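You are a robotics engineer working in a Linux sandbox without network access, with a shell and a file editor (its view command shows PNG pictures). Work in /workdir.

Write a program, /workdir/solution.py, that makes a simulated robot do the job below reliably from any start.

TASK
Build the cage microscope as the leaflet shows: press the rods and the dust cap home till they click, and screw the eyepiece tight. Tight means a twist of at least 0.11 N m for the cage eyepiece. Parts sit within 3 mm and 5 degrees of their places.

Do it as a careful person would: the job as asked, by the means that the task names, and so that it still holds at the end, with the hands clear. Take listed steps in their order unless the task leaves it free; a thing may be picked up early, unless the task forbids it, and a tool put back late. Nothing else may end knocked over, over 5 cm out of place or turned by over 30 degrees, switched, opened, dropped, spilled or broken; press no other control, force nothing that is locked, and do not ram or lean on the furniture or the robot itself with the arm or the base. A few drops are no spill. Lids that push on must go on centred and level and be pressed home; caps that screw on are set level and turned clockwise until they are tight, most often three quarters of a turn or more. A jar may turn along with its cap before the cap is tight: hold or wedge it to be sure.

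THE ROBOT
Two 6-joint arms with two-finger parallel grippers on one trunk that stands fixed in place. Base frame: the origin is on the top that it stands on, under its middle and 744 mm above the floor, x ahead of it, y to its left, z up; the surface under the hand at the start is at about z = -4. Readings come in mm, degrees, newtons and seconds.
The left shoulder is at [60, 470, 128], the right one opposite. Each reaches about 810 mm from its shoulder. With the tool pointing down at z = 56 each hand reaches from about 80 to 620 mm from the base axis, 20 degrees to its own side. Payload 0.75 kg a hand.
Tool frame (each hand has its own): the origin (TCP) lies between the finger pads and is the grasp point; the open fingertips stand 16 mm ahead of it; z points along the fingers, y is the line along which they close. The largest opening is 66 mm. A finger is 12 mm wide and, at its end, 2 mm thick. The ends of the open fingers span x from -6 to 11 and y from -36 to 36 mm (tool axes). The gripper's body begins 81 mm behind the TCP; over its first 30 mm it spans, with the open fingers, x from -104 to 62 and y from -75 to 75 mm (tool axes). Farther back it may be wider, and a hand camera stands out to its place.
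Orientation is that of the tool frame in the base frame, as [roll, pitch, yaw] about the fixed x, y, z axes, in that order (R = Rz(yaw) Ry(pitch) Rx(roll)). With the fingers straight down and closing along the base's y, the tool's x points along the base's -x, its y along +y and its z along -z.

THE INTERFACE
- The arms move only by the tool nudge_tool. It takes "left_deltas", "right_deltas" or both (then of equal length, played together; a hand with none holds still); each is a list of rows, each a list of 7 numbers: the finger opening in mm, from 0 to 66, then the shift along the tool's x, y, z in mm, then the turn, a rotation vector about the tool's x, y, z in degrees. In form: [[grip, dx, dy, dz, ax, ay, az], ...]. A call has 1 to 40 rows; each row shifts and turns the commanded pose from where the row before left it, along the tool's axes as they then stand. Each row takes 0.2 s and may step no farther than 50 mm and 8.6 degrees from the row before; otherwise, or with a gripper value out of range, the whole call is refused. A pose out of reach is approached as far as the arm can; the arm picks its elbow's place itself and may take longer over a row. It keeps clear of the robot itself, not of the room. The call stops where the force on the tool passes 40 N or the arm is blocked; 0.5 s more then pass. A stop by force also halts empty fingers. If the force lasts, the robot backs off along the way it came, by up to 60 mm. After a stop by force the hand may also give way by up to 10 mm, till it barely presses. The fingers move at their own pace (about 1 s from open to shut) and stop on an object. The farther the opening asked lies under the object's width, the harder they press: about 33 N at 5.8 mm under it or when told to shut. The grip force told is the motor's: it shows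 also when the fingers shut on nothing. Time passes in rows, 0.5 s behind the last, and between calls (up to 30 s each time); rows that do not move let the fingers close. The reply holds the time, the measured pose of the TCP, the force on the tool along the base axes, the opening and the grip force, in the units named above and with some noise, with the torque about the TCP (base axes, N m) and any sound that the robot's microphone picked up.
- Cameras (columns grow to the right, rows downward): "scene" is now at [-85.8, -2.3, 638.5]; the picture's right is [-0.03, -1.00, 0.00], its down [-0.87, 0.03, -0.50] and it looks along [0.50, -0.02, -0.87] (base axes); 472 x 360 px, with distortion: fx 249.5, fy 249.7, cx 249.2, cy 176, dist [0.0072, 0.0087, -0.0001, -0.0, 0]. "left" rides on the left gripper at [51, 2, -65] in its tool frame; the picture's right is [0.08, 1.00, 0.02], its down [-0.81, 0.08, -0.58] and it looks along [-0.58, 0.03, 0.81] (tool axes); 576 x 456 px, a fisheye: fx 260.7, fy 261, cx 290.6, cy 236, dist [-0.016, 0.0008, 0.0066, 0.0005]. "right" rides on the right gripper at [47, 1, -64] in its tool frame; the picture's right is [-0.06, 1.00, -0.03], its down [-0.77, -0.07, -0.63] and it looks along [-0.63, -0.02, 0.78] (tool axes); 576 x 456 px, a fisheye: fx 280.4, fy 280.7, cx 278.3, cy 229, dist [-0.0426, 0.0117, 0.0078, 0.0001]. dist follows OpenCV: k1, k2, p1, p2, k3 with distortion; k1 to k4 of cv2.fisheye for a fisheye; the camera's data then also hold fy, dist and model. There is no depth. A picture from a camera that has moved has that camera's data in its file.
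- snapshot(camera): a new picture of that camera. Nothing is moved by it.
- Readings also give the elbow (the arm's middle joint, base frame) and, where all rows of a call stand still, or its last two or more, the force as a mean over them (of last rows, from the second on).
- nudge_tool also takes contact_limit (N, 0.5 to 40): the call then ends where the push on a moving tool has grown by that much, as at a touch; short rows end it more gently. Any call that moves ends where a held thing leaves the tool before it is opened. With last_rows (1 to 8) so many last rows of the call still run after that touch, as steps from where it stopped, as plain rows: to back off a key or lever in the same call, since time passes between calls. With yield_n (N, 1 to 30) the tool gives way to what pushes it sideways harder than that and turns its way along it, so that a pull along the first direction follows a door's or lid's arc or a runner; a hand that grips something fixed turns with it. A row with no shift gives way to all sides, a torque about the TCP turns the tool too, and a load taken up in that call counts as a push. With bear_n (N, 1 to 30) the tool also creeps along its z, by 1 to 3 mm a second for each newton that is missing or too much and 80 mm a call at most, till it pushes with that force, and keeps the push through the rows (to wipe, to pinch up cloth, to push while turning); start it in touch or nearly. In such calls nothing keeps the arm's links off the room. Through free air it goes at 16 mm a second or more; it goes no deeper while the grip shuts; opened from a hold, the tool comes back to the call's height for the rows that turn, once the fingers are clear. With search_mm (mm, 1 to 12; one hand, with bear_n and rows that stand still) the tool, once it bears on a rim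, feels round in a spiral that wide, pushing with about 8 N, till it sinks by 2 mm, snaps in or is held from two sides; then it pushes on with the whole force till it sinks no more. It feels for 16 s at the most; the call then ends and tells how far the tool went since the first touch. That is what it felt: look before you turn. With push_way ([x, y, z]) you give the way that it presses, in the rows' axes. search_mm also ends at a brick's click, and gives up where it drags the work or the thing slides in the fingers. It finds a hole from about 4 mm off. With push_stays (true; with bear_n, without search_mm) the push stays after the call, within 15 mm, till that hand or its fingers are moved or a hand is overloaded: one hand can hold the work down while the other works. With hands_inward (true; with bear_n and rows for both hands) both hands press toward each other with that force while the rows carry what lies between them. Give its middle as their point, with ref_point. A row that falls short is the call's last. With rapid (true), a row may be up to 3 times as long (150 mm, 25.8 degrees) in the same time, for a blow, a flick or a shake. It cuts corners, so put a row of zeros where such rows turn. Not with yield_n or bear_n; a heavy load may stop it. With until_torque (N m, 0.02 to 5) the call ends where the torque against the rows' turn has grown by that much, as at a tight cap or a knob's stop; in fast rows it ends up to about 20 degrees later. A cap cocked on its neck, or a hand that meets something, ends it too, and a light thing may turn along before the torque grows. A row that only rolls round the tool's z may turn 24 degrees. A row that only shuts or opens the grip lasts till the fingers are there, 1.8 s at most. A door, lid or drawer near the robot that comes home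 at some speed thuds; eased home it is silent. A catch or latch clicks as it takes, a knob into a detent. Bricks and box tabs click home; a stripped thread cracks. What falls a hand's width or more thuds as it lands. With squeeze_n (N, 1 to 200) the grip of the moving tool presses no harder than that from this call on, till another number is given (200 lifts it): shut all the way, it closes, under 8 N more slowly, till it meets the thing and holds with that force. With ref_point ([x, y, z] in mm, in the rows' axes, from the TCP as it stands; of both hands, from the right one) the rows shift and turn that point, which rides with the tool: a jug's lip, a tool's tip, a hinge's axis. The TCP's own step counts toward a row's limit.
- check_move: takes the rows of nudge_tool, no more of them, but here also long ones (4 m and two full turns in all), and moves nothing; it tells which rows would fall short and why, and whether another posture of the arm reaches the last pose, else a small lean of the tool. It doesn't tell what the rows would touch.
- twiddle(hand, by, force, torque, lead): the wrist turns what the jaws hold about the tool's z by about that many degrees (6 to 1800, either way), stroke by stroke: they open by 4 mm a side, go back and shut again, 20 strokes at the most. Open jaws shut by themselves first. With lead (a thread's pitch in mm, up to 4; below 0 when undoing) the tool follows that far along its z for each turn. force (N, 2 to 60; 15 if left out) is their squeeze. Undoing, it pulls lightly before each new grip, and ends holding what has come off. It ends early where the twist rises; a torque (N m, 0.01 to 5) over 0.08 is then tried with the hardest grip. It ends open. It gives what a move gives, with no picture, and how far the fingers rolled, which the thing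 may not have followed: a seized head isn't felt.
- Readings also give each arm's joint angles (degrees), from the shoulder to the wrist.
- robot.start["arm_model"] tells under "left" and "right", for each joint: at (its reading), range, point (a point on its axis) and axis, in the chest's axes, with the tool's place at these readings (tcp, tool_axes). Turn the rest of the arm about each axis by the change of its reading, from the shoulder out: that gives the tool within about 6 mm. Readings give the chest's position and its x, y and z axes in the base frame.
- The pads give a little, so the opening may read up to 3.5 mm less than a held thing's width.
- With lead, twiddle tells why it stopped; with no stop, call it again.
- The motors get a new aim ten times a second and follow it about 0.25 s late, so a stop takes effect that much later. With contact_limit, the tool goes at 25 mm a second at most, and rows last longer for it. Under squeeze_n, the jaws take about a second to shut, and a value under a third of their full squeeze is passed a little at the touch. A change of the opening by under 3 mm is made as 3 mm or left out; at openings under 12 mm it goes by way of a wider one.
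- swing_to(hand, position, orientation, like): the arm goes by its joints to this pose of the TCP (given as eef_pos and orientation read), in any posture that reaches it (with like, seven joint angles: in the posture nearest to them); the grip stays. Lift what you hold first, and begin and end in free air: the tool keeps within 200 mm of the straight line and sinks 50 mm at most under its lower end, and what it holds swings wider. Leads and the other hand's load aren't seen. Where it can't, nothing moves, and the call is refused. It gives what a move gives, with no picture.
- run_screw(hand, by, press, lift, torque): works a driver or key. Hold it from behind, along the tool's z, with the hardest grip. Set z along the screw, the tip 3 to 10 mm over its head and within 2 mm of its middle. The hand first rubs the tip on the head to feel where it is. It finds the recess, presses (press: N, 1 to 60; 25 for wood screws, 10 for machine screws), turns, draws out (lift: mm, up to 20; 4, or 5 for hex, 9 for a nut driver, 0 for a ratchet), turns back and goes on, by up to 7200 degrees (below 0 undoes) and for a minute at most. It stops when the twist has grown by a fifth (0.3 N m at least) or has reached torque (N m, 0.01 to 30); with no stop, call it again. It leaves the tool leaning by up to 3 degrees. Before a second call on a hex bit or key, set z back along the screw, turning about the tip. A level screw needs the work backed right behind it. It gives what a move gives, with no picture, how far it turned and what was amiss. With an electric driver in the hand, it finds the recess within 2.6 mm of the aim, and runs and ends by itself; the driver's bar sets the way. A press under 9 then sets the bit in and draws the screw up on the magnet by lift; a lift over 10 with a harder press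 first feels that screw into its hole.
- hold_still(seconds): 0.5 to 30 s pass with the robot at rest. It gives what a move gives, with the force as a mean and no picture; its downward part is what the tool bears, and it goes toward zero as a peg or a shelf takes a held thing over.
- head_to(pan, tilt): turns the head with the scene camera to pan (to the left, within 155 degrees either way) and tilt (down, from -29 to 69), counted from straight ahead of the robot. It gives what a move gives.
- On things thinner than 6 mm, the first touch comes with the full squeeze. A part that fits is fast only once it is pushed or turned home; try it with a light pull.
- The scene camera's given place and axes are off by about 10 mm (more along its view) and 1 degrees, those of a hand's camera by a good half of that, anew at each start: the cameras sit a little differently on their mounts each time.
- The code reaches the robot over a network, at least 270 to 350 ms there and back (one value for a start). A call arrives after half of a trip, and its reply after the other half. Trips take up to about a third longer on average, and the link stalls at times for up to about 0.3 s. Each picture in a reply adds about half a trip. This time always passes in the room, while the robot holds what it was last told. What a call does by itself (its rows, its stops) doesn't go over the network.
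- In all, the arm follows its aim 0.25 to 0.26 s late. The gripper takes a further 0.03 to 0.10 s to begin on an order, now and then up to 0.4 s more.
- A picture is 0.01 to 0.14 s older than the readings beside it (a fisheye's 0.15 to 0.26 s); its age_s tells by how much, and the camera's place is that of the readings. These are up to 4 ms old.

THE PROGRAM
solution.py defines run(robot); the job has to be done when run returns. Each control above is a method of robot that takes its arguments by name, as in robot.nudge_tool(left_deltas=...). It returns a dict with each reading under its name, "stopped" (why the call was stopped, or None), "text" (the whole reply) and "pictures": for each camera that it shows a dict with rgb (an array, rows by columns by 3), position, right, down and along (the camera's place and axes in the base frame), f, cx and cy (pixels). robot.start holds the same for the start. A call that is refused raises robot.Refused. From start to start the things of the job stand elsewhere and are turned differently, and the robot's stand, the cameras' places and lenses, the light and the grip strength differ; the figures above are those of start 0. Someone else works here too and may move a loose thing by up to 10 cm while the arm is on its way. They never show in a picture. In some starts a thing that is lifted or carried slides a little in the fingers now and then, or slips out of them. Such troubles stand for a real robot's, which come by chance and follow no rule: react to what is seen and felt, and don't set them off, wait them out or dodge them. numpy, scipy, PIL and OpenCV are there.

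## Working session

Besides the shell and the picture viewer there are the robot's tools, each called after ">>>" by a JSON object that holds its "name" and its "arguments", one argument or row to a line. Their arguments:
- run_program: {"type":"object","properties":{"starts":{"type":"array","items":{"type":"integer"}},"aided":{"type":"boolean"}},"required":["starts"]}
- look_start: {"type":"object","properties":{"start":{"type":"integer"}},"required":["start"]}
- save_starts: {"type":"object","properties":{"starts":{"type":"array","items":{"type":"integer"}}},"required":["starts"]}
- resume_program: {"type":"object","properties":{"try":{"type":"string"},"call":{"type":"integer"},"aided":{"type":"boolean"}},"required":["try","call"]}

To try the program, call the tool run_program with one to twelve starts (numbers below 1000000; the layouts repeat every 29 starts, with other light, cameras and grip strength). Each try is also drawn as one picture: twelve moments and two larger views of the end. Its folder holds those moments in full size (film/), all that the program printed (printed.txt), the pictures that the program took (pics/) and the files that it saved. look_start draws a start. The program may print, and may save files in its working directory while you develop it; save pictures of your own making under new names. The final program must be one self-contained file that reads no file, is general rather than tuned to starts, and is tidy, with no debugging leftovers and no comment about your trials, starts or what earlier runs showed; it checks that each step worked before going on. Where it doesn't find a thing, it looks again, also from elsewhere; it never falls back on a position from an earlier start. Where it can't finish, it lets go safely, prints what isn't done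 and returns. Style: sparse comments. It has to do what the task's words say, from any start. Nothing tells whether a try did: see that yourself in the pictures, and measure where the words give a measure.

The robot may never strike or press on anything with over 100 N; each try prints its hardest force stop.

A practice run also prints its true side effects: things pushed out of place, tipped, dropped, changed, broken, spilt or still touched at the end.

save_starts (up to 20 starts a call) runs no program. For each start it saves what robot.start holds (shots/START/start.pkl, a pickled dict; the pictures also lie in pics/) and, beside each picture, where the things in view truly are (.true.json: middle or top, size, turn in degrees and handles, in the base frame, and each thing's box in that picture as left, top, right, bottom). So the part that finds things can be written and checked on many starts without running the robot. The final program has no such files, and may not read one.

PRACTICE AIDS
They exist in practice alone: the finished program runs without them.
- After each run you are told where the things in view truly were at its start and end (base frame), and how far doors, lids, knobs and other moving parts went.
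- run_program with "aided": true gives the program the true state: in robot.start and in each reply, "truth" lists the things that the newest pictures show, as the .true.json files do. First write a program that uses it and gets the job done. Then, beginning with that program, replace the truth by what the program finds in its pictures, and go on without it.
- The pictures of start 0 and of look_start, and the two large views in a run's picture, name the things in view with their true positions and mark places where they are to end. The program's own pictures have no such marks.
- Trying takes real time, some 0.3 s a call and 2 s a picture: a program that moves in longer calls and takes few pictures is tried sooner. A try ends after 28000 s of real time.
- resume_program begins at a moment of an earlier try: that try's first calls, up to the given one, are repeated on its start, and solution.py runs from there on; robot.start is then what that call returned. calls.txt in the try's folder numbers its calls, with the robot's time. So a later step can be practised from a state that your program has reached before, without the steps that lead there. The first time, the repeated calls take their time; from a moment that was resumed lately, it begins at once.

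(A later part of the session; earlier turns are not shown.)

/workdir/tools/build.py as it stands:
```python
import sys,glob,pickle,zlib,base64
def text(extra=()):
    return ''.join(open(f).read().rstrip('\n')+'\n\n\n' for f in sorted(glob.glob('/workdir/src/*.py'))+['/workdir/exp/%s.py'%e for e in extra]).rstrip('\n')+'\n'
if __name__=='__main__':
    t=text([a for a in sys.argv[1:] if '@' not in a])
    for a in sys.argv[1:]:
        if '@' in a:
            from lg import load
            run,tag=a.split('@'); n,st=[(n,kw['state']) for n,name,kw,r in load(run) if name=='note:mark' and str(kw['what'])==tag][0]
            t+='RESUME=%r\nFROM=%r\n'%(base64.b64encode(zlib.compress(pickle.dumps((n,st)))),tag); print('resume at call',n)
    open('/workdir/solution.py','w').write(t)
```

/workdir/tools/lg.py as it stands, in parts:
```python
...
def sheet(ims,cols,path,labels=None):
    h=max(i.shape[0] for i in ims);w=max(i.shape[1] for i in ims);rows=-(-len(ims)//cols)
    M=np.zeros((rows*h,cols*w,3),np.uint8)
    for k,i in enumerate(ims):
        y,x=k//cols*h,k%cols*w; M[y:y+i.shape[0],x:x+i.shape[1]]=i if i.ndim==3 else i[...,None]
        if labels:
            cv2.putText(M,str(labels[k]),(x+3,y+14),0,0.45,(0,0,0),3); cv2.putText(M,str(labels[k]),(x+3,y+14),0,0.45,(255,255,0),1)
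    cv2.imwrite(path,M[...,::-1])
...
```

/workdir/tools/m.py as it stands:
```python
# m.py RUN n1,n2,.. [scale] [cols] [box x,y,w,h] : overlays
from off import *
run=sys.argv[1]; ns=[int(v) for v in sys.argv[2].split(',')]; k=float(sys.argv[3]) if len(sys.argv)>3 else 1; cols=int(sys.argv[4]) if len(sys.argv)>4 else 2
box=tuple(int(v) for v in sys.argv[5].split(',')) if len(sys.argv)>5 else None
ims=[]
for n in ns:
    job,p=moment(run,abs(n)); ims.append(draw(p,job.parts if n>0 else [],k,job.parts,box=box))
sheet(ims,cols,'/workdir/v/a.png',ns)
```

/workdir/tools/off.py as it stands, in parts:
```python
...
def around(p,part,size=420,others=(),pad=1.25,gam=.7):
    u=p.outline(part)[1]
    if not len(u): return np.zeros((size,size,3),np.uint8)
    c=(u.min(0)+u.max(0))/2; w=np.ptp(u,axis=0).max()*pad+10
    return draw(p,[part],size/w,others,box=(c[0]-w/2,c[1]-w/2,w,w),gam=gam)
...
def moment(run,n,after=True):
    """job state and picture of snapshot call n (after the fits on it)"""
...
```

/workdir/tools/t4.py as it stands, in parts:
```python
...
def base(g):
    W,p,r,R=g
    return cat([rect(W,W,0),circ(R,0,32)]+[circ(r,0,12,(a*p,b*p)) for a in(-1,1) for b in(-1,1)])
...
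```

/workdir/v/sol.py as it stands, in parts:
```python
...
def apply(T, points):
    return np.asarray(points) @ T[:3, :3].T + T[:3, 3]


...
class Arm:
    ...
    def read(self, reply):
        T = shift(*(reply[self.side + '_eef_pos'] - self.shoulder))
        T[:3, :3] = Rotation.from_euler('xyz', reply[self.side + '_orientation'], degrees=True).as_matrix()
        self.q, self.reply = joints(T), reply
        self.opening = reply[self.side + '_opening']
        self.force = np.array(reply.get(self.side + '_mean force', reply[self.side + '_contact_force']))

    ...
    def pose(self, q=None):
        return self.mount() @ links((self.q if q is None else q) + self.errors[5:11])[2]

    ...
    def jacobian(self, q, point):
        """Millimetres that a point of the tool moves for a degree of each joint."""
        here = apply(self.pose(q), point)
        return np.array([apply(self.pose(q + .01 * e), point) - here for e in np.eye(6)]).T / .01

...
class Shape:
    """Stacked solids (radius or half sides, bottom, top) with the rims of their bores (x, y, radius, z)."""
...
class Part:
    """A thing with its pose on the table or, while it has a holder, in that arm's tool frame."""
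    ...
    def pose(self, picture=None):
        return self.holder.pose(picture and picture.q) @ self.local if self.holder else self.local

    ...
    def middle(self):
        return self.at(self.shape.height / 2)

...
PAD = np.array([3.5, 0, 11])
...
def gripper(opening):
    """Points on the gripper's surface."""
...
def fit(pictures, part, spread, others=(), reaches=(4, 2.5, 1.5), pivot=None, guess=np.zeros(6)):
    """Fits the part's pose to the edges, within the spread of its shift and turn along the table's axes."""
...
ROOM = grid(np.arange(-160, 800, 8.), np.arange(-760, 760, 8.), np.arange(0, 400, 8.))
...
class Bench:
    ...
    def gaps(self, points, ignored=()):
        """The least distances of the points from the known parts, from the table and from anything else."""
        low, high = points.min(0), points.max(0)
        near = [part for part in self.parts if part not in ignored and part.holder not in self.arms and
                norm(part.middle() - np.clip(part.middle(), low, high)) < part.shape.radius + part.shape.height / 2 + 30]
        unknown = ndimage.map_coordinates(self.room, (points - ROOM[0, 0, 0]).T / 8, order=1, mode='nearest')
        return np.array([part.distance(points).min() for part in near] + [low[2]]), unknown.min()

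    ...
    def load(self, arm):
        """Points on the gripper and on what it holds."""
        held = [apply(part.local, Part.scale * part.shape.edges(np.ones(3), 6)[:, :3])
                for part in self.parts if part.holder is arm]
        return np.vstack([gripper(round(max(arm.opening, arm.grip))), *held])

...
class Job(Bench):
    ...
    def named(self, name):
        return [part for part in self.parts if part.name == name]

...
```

View /workdir/v/a.png

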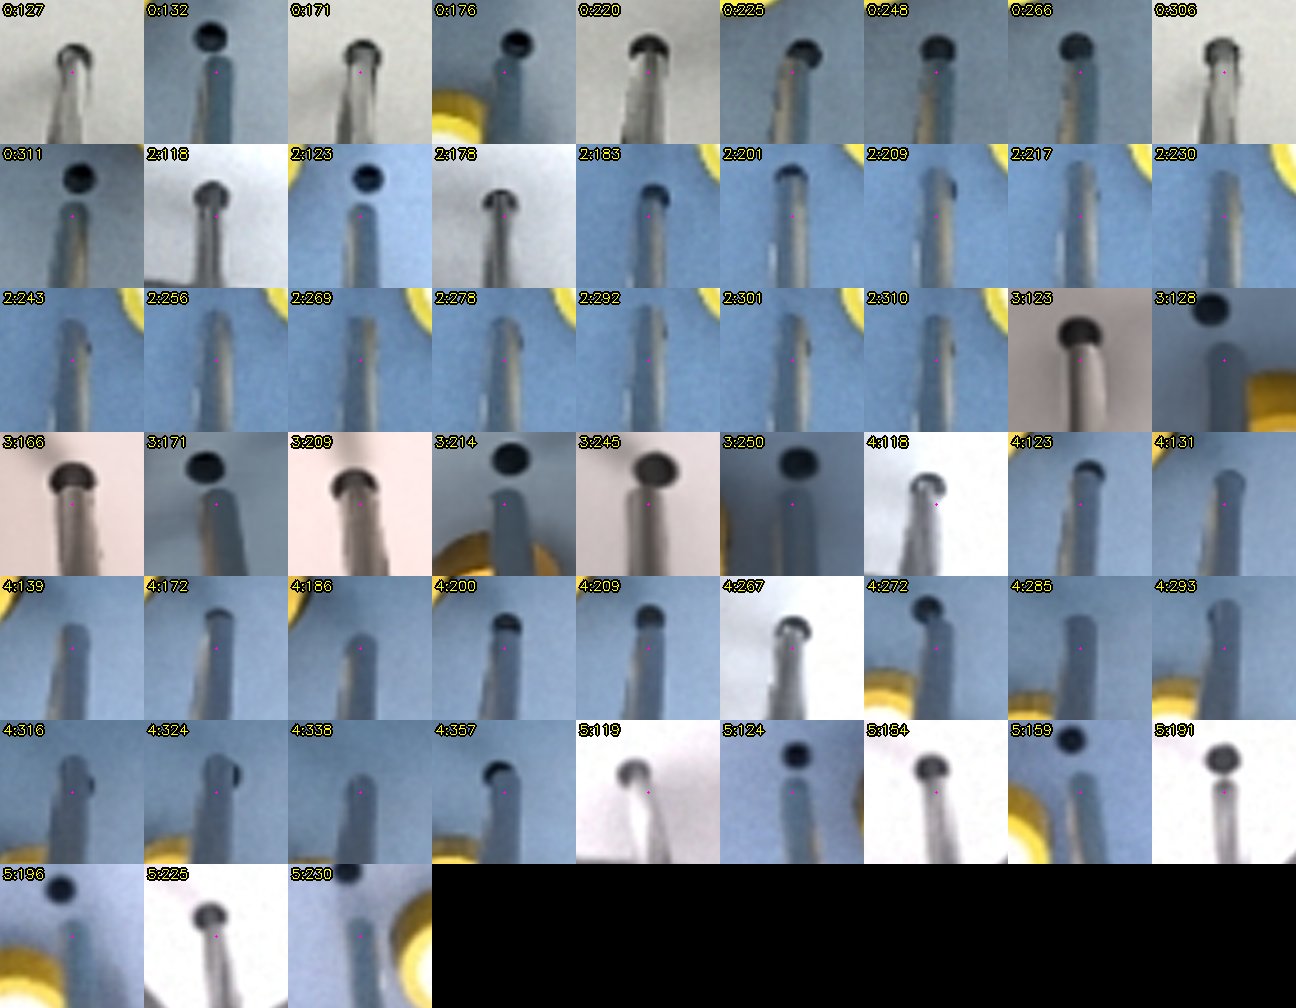

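```bash
cd /workdir && sed -n '/mark 8/,/mark 9/p' runs/020_start0/dev.txt | cut -c1-130 | grep -v "^ " | grep -v "move" | head -40; sed -n '/mark 9/,/mark 10/p' runs/020_start4/dev.txt | cut -c1-130 | grep -v "^ " | grep -v move | head -36; grep done runs/020_start4/dev.txt runs/020_start0/dev.txt | cut -c24-150
```

```text
[499] ==== mark 8 real 699
[499] take plate right cost 7.82 lean 30 [ 67.  -0. 142. -28.  60. 140.] [ 57.  17.  98.  21.  40. -31.] to [298. -13.  75.]
[504] fit plate  0.91 [-0.47  0.92 -0.01] [ 0.    0.   -0.05]
[509] hover [-0.24  0.58  0.4 ] [ 0.15  0.04 -0.16] 5
[510] fit plate  0.92 [ 0.39  0.55 -0.08] [ 0.    0.   -0.12]
[512] opening 55.1 width 55.85
[518] fit base  0.79 [-0.14  3.2  -0.26] [0.32 0.03 0.1 ]
[518] fit plate held 0.46 [-0.01 -0.01 -0.06] [-0.05 -0.11 -0.03]
[548] hover [0.94 2.02 4.68] [ 0.57 -0.33  0.06] 30
[549]   sink plate [  3.17  -0.41 144.86] ([294.0, -5.0, 146.0], -102.0, 0) [ 0.1 -1.2 15.5]
[551] fit base  0.72 [0.64 3.11 0.09] [-0.17 -0.01 -0.58]
[551] fit plate held 0.44 [ 1.28 -0.84 -2.28] [ 0.97 -1.27 -1.4 ]
[566] hover [-0.58  0.47  3.14] [ 0.25 -0.14  0.08] 15
[567]   sink plate [  2.93   0.31 142.13] ([293.0, 0.0, 146.0], -101.0, 1) [1.2 3.2 8.3]
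[569] fit base  0.73 [-0.02 -0.04 -0.15] [ 0.1  -0.29  0.45]
[569] fit plate held 0.91 [-1.15  2.47 -3.68] [0.58 1.23 1.28]
[574] hover [ 0.03 -0.02 -0.07] [-0.23 -0.16  0.05] 5
[575]   sink plate [  1.61  -0.88 138.96] ([294.0, -4.0, 146.0], -102.0, 0) [1.2 1.3 9.3]
[577] fit base  0.76 [-1.19 -6.76 -0.17] [-0.32  0.4   0.91]
[577] fit plate held 0.92 [-0.03 -0.12 -0.04] [-0.69  0.23  0.02]
[582] hover [-0.46  0.21  0.33] [-0.28  0.27 -0.11] 5
[583]   sink plate [  3.43  -0.52 138.67] ([294.0, -8.0, 146.0], -101.0, 0) [1.  1.3 9.2]
[585] fit base  0.82 [0.05 0.72 0.05] [ 0.24  0.37 -0.61]
[585] fit plate held 0.92 [-0.01 -0.09  0.03] [-0.37  0.04 -0.02]
[595] hover [-0.09  0.48  1.5 ] [ 0.3  -0.26  0.23] 10
[596]   sink plate [ -0.19   1.83 138.15] ([292.0, -12.0, 145.0], -102.0, 0) [-0.4 -2.3 10.3]
[598] fit base  0.8 [-0.22 -1.05  0.11] [-0.1  -0.21 -0.09]
[598] fit plate held 0.92 [ 0.01 -0.15  0.04] [-0.52 -0.07 -0.12]
[608] hover [-0.23 -0.05  0.1 ] [-0.23 -0.1   0.1 ] 10
[609]   sink plate [  0.99  -0.74 137.86] ([294.0, -12.0, 145.0], -102.0, 0) [-0.4 -0.7  9.3]
[611] fit base  0.79 [-0.62 -0.22 -0.54] [-0.01  0.02  0.07]
[611] fit plate held 0.92 [-0.01 -0.07  0.01] [-0.3   0.04  0.  ]
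[616] hover [-0.27 -0.47 -1.27] [-0.4  -0.02  0.2 ] 5
[617]   sink plate [  1.4    0.87 138.98] ([292.0, -11.0, 146.0], -101.0, 0) [ 0.  -2.   9.9]
[619] fit base  0.76 [0.67 0.55 0.21] [ 0.07 -0.08 -0.02]
[619] fit plate held 0.92 [-0.01 -0.07  0.01] [-0.26  0.03 -0.01]
[629] hover [-0.05  0.63 -0.11] [-0.03  0.08  0.05] 10
[630]   sink plate [ -1.15   0.57 133.81] ([292.0, -13.0, 141.0], -102.0, 0) [ 0.3 -0.2  2.6]
[639] fit base  0.75 [ 0.15 -1.24 -0.  ] [ 0.    0.   -0.44]
[639] fit plate  0.73 [-0.16  0.58  0.11] [-0.02  0.16  0.61]
[815] ==== mark 9 real 1048
[815] take objective left cost 9.62 lean 42 [ -70.   10.  135.   16.   73. -159.] [-58.  50.  44. -45. 103. 114.] to [208. -36.  7
[822] fit objective  0.03 [-0.83  3.78  0.31] [ 0.  0. -0.]
[822] TROUBLE the objective is not where it was
[834] take objective left cost 20.72 lean 36 [ -81.    1.  143.    7.   70. -165.] [-60.  48.  46. -40. 100. 114.] to [208. -36.  
[841] fit objective  0.85 [-0.11 -0.09 -0.31] [0. 0. 0.]
[846] hover [ 0.2   0.59 -0.29] [ 0.11  0.12 -0.23] 5
[847] fit objective  0.78 [ 0.08 -0.33  0.19] [0. 0. 0.]
[849] opening 24.1 width 25.47
[856] fit base  0.65 [ 1.01 -0.12  0.3 ] [ 0.16 -0.03 -0.66]
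[856] fit objective held 0.85 [-0.78 -0.18 -0.34] [-0.4   0.25 -0.  ]
[859] fit base  0.78 [0.7  0.11 0.24] [-0.01 -0.34  0.44]
[859] fit objective held 0.84 [-0.01 -0.   -0.  ] [-0.07 -0.02  0.  ]
[889] hover [ 1.33  1.95 -2.29] [ 0.1   0.07 -0.12] 30
[890]   sink objective [ 2.17  0.38 83.65] ([209.0, -38.0, 87.0], -7.0, 1) [ 4.6 -4.2  8.6]
[892] fit base  0.78 [-0.45  0.28 -0.17] [ 0.09 -0.14 -0.3 ]
[892] fit objective held 0.73 [0.35 0.01 0.17] [-0.09 -0.25 -0.  ]
[922] hover [ 1.07 -1.53  6.58] [-1.96 -0.12  0.08] 30
[923]   sink objective [ 3.27 -0.64 83.48] ([209.0, -37.0, 87.0], -7.0, 2) [ 6.1 -7.9 16.9]
[925] fit base  0.71 [-0.28 -0.42 -0.05] [-0.13  0.28 -0.06]
[925] fit objective held 0.73 [-0.03 -0.    0.19] [ 0.1  -0.17 -0.  ]
[955] hover [1.96 0.21 0.32] [ 0.19 -0.01  0.7 ] 30
[956]   sink objective [ 1.38 -0.78 83.7 ] ([208.0, -40.0, 87.0], -7.0, 0) [ 6.2 -7.8  9.7]
[958] fit base  0.78 [0.19 0.1  0.  ] [-0.08  0.05  0.42]
[958] fit objective held 0.71 [-0.2  -0.05 -0.08] [-0.09 -0.   -0.  ]
[963] hover [ 0.13 -0.07  0.84] [-0.09  0.05 -0.03] 5
[964]   sink objective [ 2.13 -0.11 84.  ] ([209.0, -38.0, 88.0], -6.0, 1) [  8.3 -12.3   3. ]
[966] fit base  0.76 [-0.16 -0.25 -0.02] [-0.05 -0.04 -0.14]
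[966] fit objective held 0.71 [-0.04 -0.02 -0.04] [-0.06 -0.03 -0.  ]
[996] hover [ 0.75 -0.87  7.71] [-1.36 -0.32 -0.25] 30
[997]   sink objective [-1.83 -1.28 93.09] ([207.0, -42.0, 97.0], -7.0, 3) [ 5.4 -7.2 16. ]
[999] fit base  0.82 [0.05 0.23 0.1 ] [-0.01  0.04  0.22]
[999] fit objective held 0.73 [0.15 0.03 0.09] [0.02 0.06 0.  ]
[1029] hover [0.12 0.91 1.28] [ 0.44 -0.02 -0.06] 30
[1030]   sink objective [ 0.74 -1.86 83.41] ([209.0, -40.0, 87.0], -7.0, 0) [ 6.8 -8.1  8.1]
[1032] fit base  0.77 [ 0.17 -0.33  0.01] [-0.07 -0.01 -0.04]
:[103] done [-0.35  0.5  10.64] ([207.0, -40.0, 18.0], 84.0, 0) ([207.0, -40.0, 5.0], 50.0, 0)
:[251] done [19.97 20.54 11.4 ] ([205.0, -11.0, 68.0], -52.0, 0) ([207.0, -40.0, 5.0], 50.0, 0)
:[430] done [-20.19  20.34  11.53] ([178.0, -42.0, 68.0], -58.0, 0) ([207.0, -40.0, 5.0], 50.0, 0)
:[571] done [-20.35 -20.12   8.98] ([209.0, -69.0, 68.0], -1.0, 0) ([207.0, -40.0, 5.0], 50.0, 0)
:[615] done [ 20.35 -19.75  11.11] ([236.0, -37.0, 68.0], 42.0, 0) ([207.0, -40.0, 5.0], 50.0, 0)
:[651] done [-0.03  0.07 40.11] ([207.0, -40.0, 40.0], -40.0, 0) ([207.0, -40.0, 5.0], 50.0, 0)
:[703] done [-0.45  0.33 46.61] ([206.0, -40.0, 49.0], -37.0, 0) ([207.0, -40.0, 5.0], 50.0, 0)
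:[757] done [-0.53 -0.32 52.51] ([207.0, -40.0, 56.0], -142.0, 0) ([207.0, -40.0, 5.0], 50.0, 0)
:[815] done [ 0.3   0.29 71.72] ([207.0, -40.0, 72.0], -130.0, 0) ([207.0, -40.0, 5.0], 50.0, 0)
:[1128] done [ 0.28  0.5  77.44] ([208.0, -39.0, 81.0], -9.0, 0) ([207.0, -40.0, 5.0], 50.0, 0)
:[1172] done [ 0.27  0.58 83.86] ([207.0, -39.0, 95.0], 144.0, 0) ([207.0, -40.0, 5.0], 50.0, 0)
:[1209] done [  0.48   0.5  116.27] ([207.0, -39.0, 120.0], 140.0, 0) ([207.0, -40.0, 5.0], 50.0, 0)
:[112] done [ 0.43  0.31 11.14] ([292.0, -12.0, 22.0], -177.0, 0) ([292.0, -13.0, 9.0], 78.0, 0)
:[156] done [20.3  20.18 10.86] ([276.0, 12.0, 73.0], -168.0, 0) ([292.0, -13.0, 9.0], 78.0, 0)
:[200] done [-20.15  20.04  11.09] ([268.0, -29.0, 73.0], 164.0, 0) ([292.0, -13.0, 9.0], 78.0, 0)
:[293] done [-20.67 -20.19   9.64] ([308.0, -37.0, 73.0], 173.0, 0) ([292.0, -13.0, 9.0], 78.0, 0)
:[345] done [ 20.17 -20.44  10.65] ([317.0, 3.0, 73.0], -27.0, 0) ([292.0, -13.0, 9.0], 78.0, 0)
:[390] done [-0.14 -0.2  39.83] ([293.0, -13.0, 44.0], -102.0, 0) ([292.0, -13.0, 9.0], 78.0, 0)
:[440] done [-0.17 -0.21 46.73] ([292.0, -13.0, 53.0], 104.0, 0) ([292.0, -13.0, 9.0], 78.0, 0)
:[499] done [-0.38  0.42 52.97] ([291.0, -14.0, 61.0], -161.0, 0) ([292.0, -13.0, 9.0], 78.0, 0)
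:[639] done [ 0.52  0.27 72.11] ([292.0, -12.0, 77.0], -102.0, 0) ([292.0, -13.0, 9.0], 78.0, 0)
:[703] done [ 0.07 -0.16 78.65] ([293.0, -13.0, 87.0], 132.0, 0) ([292.0, -13.0, 9.0], 78.0, 0)
:[749] done [ 0.21  0.54 84.35] ([291.0, -13.0, 100.0], 140.0, 0) ([292.0, -13.0, 9.0], 78.0, 0)
:[786] done [ -0.35  -0.15 116.36] ([292.0, -13.0, 125.0], 168.0, 0) ([292.0, -13.0, 9.0], 78.0, 0)
```

```bash
cd /workdir/tools && python3 m.py ../runs/020_start0 510,518,-518,619 1.1 2 && cp ../v/a.png ../v/b.png && python3 m.py ../runs/020_start4 856,859,-859,892 1.1 2; python3 - <<'E'
from off import *
L=load('../runs/020_start4')
job,p=moment('../runs/020_start4',859); arm=job.arms[0]; part=job.named('objective')[0]
for n,name,kw,r in L:
    if 857<=n<=891 and 'left_eef_pos' in r:
        arm.read(r); print(n,name[:5],((inv(job.base.pose())@part.pose())[:3,3]/Part.scale).round(1),arm.q.round(2),arm.force,job.gaps(apply(arm.pose(),gripper(24)),[part])[0].min().round(1))
E
```

```text
Traceback (most recent call last):
  File "<stdin>", line 6, in <module>
  File "/workdir/v/sol.py", line 765, in gaps
    unknown = ndimage.map_coordinates(self.room, (points - ROOM[0, 0, 0]).T / 8, order=1, mode='nearest')
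                                      ^^^^^^^^^
AttributeError: 'Job' object has no attribute 'room'
```

View /workdir/v/b.png

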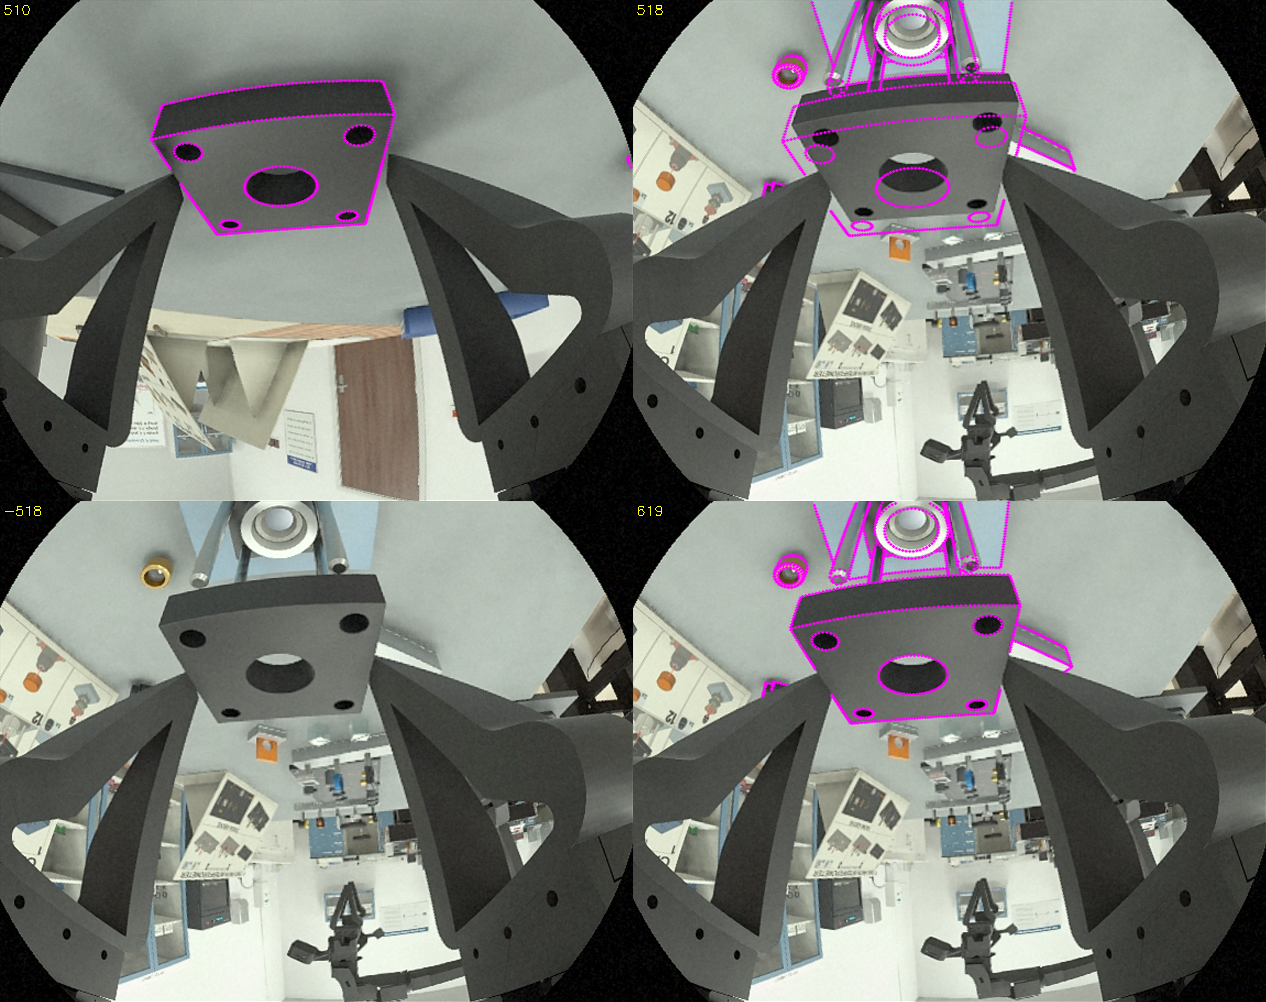

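View /workdir/v/a.png

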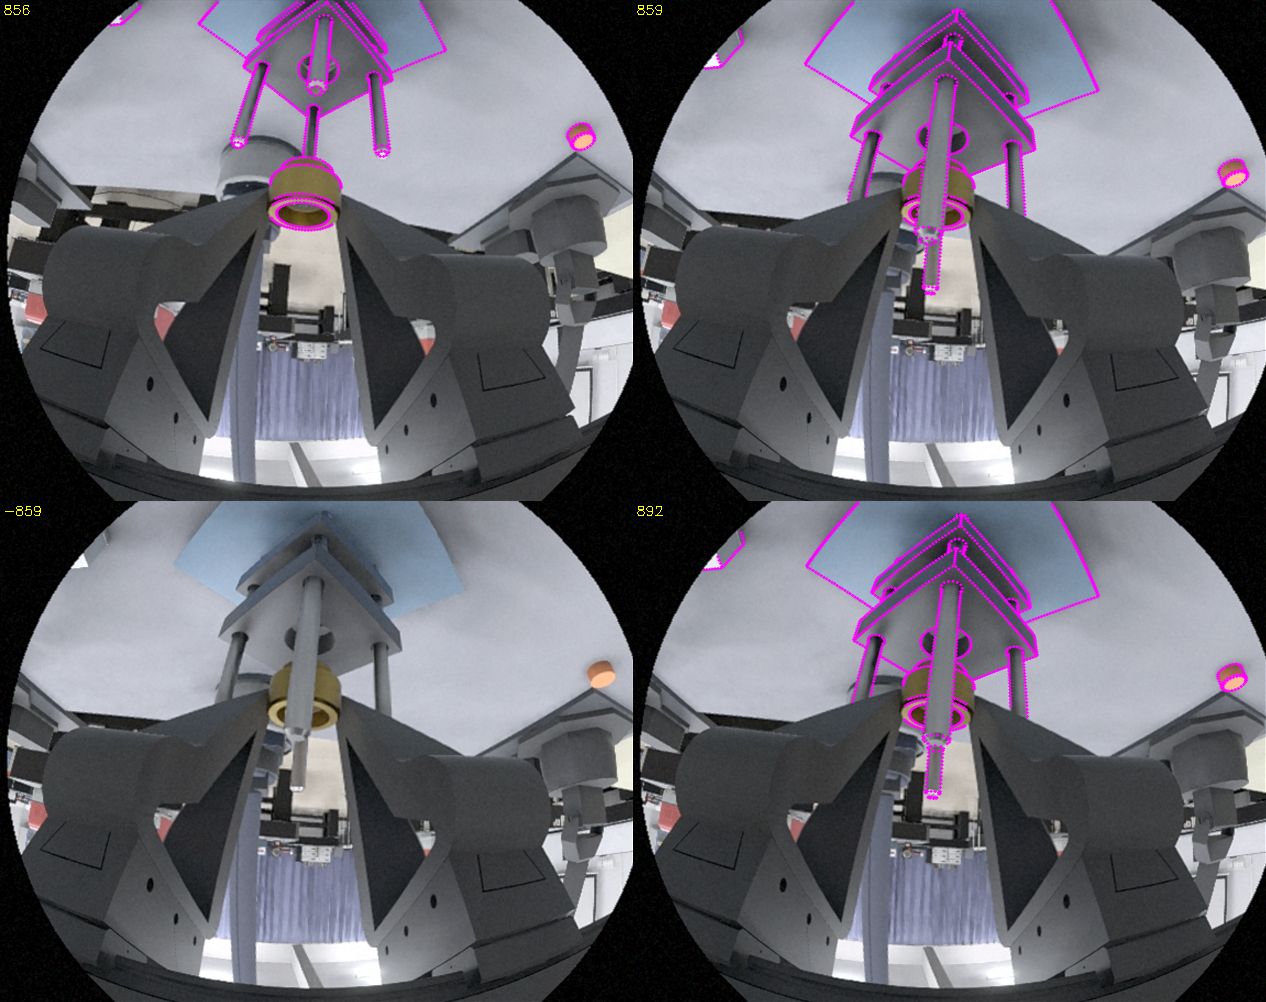

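```bash
cd /workdir/tools && python3 - <<'E'
from off import *
L=load('../runs/020_start4')
job,p=moment('../runs/020_start4',859); arm=job.arms[0]; part=job.named('objective')[0]; job.room=np.full(ROOM.shape[:3],99.)
for n,name,kw,r in L:
    if (857<=n<=876 or 917<=n<=923) and 'left_eef_pos' in r:
        arm.read(r); print(n,name[:5],((inv(job.base.pose())@part.pose())[:3,3]/Part.scale).round(1),arm.q.round(2),arm.force,job.gaps(apply(arm.pose(),gripper(24)),[part])[0].min().round(1))
print(job.base.pose()[:3,3], arm.jacobian(arm.q,PAD))
E
```

```text
857 nudge [  1.    0.5 144.3] [-59.62  50.48  27.98 -42.1  113.65 104.88] [-6.4  9.6 -2.6] 20.0
858 nudge [  0.3  -0.4 100.9] [-59.65  48.92  39.48 -40.11 105.57 110.83] [  6.7 -11.3   0.7] 5.1
860 nudge [  1.5   0.5 100.9] [-59.66  47.69  41.62 -39.68 104.27 110.79] [  7.7 -13.4   0.8] 3.8
861 swing [ 0.7 -0.6 99.3] [-59.65  47.91  41.5  -39.73 104.   110.85] [  6.5 -10.2   0.3] 4.5
862 nudge [ 1.7  0.  89.4] [-59.66  47.91  43.39 -39.28 102.63 111.82] [ 4.5 -6.4  2.4] 2.4
863 nudge [ 1.8  0.1 89.3] [-59.65  47.88  43.46 -39.27 102.59 111.86] [-1.4  3.5 -0.4] 2.4
864 nudge [ 1.6 -0.2 88.5] [-59.7   48.01  43.34 -39.19 102.56 112.  ] [ 1.9 -2.7  2.5] 2.6
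865 nudge [  1.7  -0.1 101.8] [-59.65  47.7   41.35 -39.56 104.37 110.98] [-2.5  3.5 -3.4] 4.6
866 swing [  1.3  -0.6 101.1] [-59.66  47.79  41.32 -39.59 104.23 111.01] [ 2.7 -3.5  1.1] 4.6
867 nudge [ 1.4  0.1 90.8] [-59.66  48.02  42.96 -39.42 102.97 111.89] [0.4 1.  1.3] 2.5
868 nudge [ 1.4  0.1 90.8] [-59.66  48.02  42.96 -39.42 102.97 111.89] [-0.1  0.8  1. ] 2.5
869 nudge [ 1.4  0.6 84.1] [-59.62  48.04  44.31 -39.45 101.93 112.74] [ 4.6 -5.2  2.8] 2.1
870 nudge [  0.3  -1.1 106.3] [-59.65  47.85  40.24 -39.95 104.91 110.66] [-3.6  6.4 -2.4] 6.9
871 swing [  0.3  -1.2 106.3] [-59.65  47.91  40.14 -39.96 104.94 110.63] [ 0.2 -1.9  0.2] 6.8
872 nudge [ 1.6  0.1 89.3] [-59.67  48.17  42.97 -39.34 102.97 111.92] [ 3.1 -5.   2.8] 2.5
873 nudge [ 1.7  0.3 89.2] [-59.67  48.12  43.08 -39.33 102.92 111.95] [-4.3  7.  -1.1] 2.4
874 nudge [ 1.3 -0.3 88.8] [-59.7   48.13  43.09 -39.3  102.73 112.05] [ 2.4 -2.3  2.3] 2.7
875 nudge [  1.1  -1.1 105.5] [-59.64  47.96  40.15 -39.76 105.01 110.36] [-1.6  4.5 -3.2] 6.6
876 swing [  0.8  -1.6 102.9] [-59.63  47.96  40.65 -39.72 104.48 110.61] [  5.4 -10.    0.8] 5.8
917 nudge [-0.7  0.2 93.6] [-59.69  46.57  45.09 -39.72 101.2  113.07] [  6.5 -10.7   8.2] 1.7
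918 nudge [  0.8   1.6 100.7] [-59.76  47.77  41.56 -39.73 104.48 111.23] [-6.2 11.  -3.2] 3.2
919 swing [  0.9   2.1 101.5] [-59.76  47.83  41.33 -39.8  104.8  111.17] [-2.2  4.6 -1.9] 3.2
920 nudge [-0.1  1.  93.3] [-59.76  47.88  42.82 -39.71 103.18 111.85] [ 3.4 -2.8  6.2] 1.8
921 nudge [-0.4  0.5 92.9] [-59.66  47.45  43.76 -39.89 102.35 112.8 ] [  6.8 -10.7  10.4] 1.9
922 nudge [-0.6 -0.1 92.6] [-59.55  46.58  45.39 -39.97 100.97 113.74] [  8.  -14.1  14.9] 1.9
923 nudge [ 2.7  0.2 83.2] [-59.27  46.39  47.57 -39.62  99.55 115.35] [ 6.1 -7.9 16.9] 2.0
[209.94 -36.21   0.3 ] [[ 8.76 -0.22 -1.62  2.62 -1.46  0.  ]
 [ 2.64  0.55  3.    1.63  3.29 -0.06]
 [ 0.07 -8.93 -4.4  -1.91  0.77  0.  ]]
```

```bash
cd /workdir && for s in 0 2 3 4 5; do echo == $s; grep -E "bear|mark" runs/020_start$s/dev.txt | python3 -c "
import sys,re
for l in sys.stdin:
    if 'mark' in l: print('|',end=' ')
    else:
        v=re.findall(r'\[([^\]]*)\]',l); print('%.1f:%.0f'%(float(v[1].split()[2]),float(v[-1].split()[2])),end=' ')
"; echo; done; grep -h "!" runs/020_start*/dev.txt | cut -d'!' -f2 | cut -c1-100 | sort | uniq -c; grep -A40 "mark 12" runs/020_start3/dev.txt | cut -c1-170
```

```text
== 0
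| | 11.9:9 11.0:11 | 12.0:-0 11.7:9 11.9:5 10.7:12 | 10.8:8 | 11.6:-1 11.4:8 11.5:3 11.4:8 11.3:11 10.2:13 | | | | | | | | 
== 2
| | 10.4:13 | | 
== 3
| | 10.5:9 10.0:9 | 11.7:12 10.7:14 | 11.0:10 | 11.4:2 10.3:2 | | | | | | | | | 
== 4
| | 8.7:11 8.5:11 8.4:13 7.5:15 | 9.4:3 9.1:4 9.1:7 9.0:8 8.8:12 7.8:14 | 11.7:11 11.8:11 10.6:16 | 12.4:-2 12.0:4 11.9:3 11.8:7 10.6:11 | | | | | | | | | 
== 5
| | 10.6:12 | | 11.4:10 10.1:13 | 11.8:11 10.7:11 | | | | | | | | 
     17  nudge_tool {'heard': 'snap'}
      1  nudge_tool {'stopped': 'stopped in row 8 (left hand): the held thing left the tool; the commanded p
[579] ==== mark 12 real 823
[579] take eyepiece right cost 8.27 lean 96 [  42.   35.   77.    2.   75. -156.] [81. 31. 85. -7. 65. 84.] to [130.   0.  15.]
[583] fit eyepiece  0.72 [0.81 0.06 1.7 ] [-0.   -0.   -0.32]
[588] hover [ 0.39 -0.07 -0.24] [-0.01 -0.04 -0.11] 5
[589] fit eyepiece  0.75 [ 0.53  0.03 -0.39] [0.  0.  0.2]
[591] opening 29.9 width 30.65
[596] fit eyepiece held 0.76 [ 0.03  0.25 -0.25] [-0.   -0.41 -0.51]
[600] take eyepiece left cost 1.93 lean 45 [-63.  47.  70. -39.  90. -52.] [-57.  44.  74. -42.  84. 123.] to [200.   0.   0.]
[607] fit eyepiece  0.57 [2.01 1.02 0.74] [ 0.  -0.   0.1]
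[617] hover [0.08 0.26 0.86] [ 0.47  0.34 -0.09] 10
[618] fit eyepiece  0.6 [0.17 0.   0.14] [-0.    0.   -0.16]
[620] opening 29.5 width 30.65
[625] fit eyepiece held 0.63 [-1.43 -0.29 -0.85] [ 0.95 -1.41 -0.01]
[629] take eyepiece right cost 2.01 lean 0 [73. 33. 80. -1. 69. 43.] [ 57.   9.  91.  -1.  81. 102.] to [ 277. -129.  132.]
[636] fit eyepiece  0.72 [-1.92 -0.39  1.04] [-0.   -0.   -0.11]
[641] hover [-0.94 -0.05 -0.23] [ 0.12  0.14 -0.01] 5
[642] fit eyepiece  0.65 [0.06 0.2  0.33] [ 0.   0.  -0.1]
[644] opening 29.9 width 30.65
[644] ==== mark held real 913
```

```bash
cd /workdir/tools && cat > g5.py <<'E'
# g5.py RUN name n,n,... size : zooms around a part, with and without overlay
from off import *
run=sys.argv[1]; ns=[int(v) for v in sys.argv[3].split(',')]; size=int(sys.argv[4]); ims=[]
for n in ns:
    job,p=moment(run,n); ims.append(around(p,job.named(sys.argv[2])[0],size,job.parts,gam=.5))
sheet(ims,1280//size,'/workdir/v/a.png',ns)
E
python3 g5.py ../runs/020_start3 eyepiece 583,589,607,618,625,642 420
```

```text
(no output)
```

View /workdir/v/a.png

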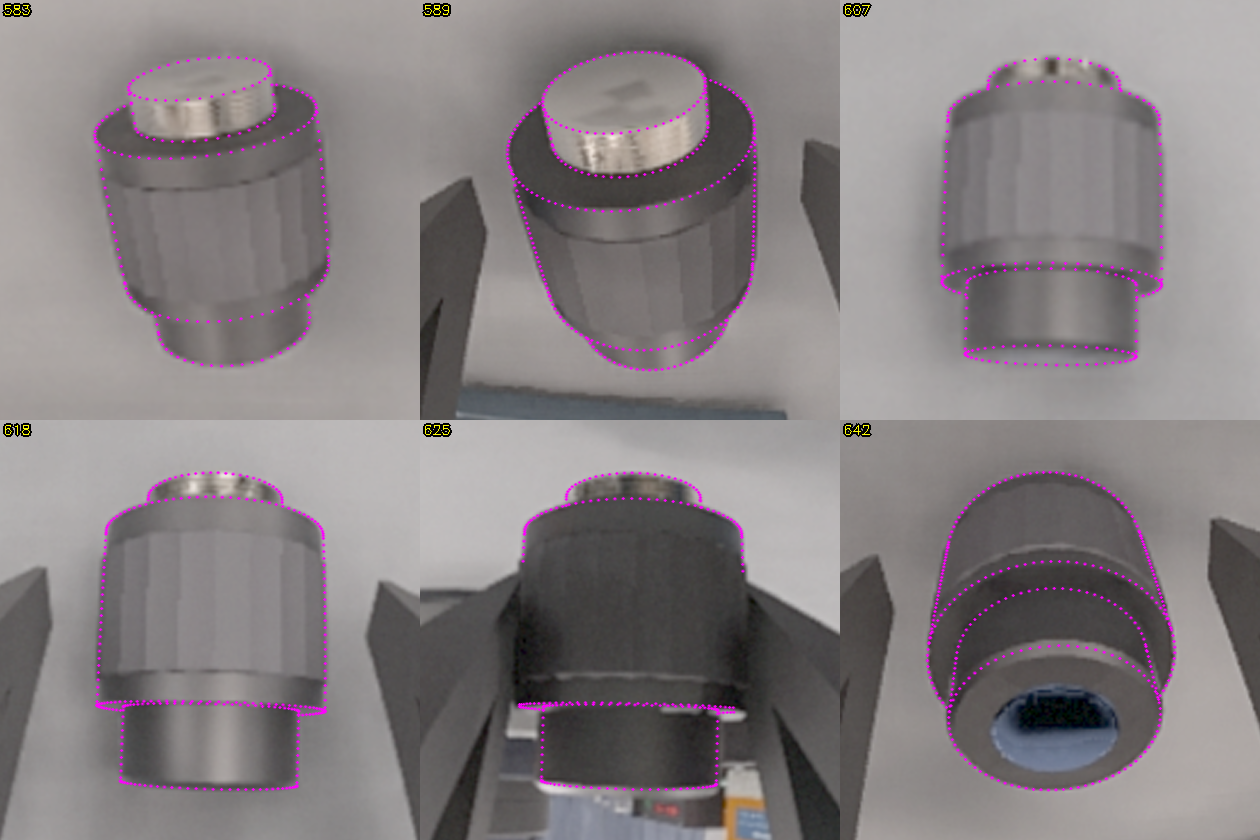

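```bash
cd /workdir/tools && cat > g6.py <<'E'
from off import *
from scipy.optimize import minimize
S=[]
for run,pairs in (('../runs/020_start3',[(583,589),(607,618),(636,642)]),('../runs/020_start0',[(793,809)])):
    for a,b in pairs:
        job,p=moment(run,b); _,p0=moment(run,a); S.append(([p0,p],job.named('eyepiece')[0].pose(),Part.scale))
def ev(x,show=0):
    sh=Shape([(x[0],0,x[1]),(x[2],x[1],x[3]),(x[4],x[3],x[5])],[(0,0,x[6],40)]); tot=0
    for pics,T,s in S:
        Part.scale=s; e=Part('eyepiece',T); e.shape=sh; r=fit(pics,e,[1.5,1.5,1,0,0,2]); tot+=r
        if show: print(round(r,2),e.middle())
    return tot/len(S)
x=np.array([9.3,6,14.7,30,11.9,39.5,7]); best=ev(x,1)
for it in range(2):
  for i in range(7):
    for d in (.2,-.2):
        while True:
            y=x.copy(); y[i]+=d; v=ev(y)
            if v>best+.001: x,best=y,v
            else: break
print(x,ev(x,1))
E
python3 g6.py
```

```text
0.7 [ 409.44 -138.37   15.8 ]
0.56 [150.8    0.78  16.9 ]
0.73 [197.87   0.86  21.46]
0.77 [538.16 164.41  16.99]
0.74 [ 409.3  -138.49   15.12]
0.61 [150.36   0.7   15.47]
0.76 [198.51   1.14  20.7 ]
0.8 [537.86 164.8   16.08]
[ 9.3  6.  15.1 29.8 12.1 39.1  7.2] 0.7266957509651141
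```

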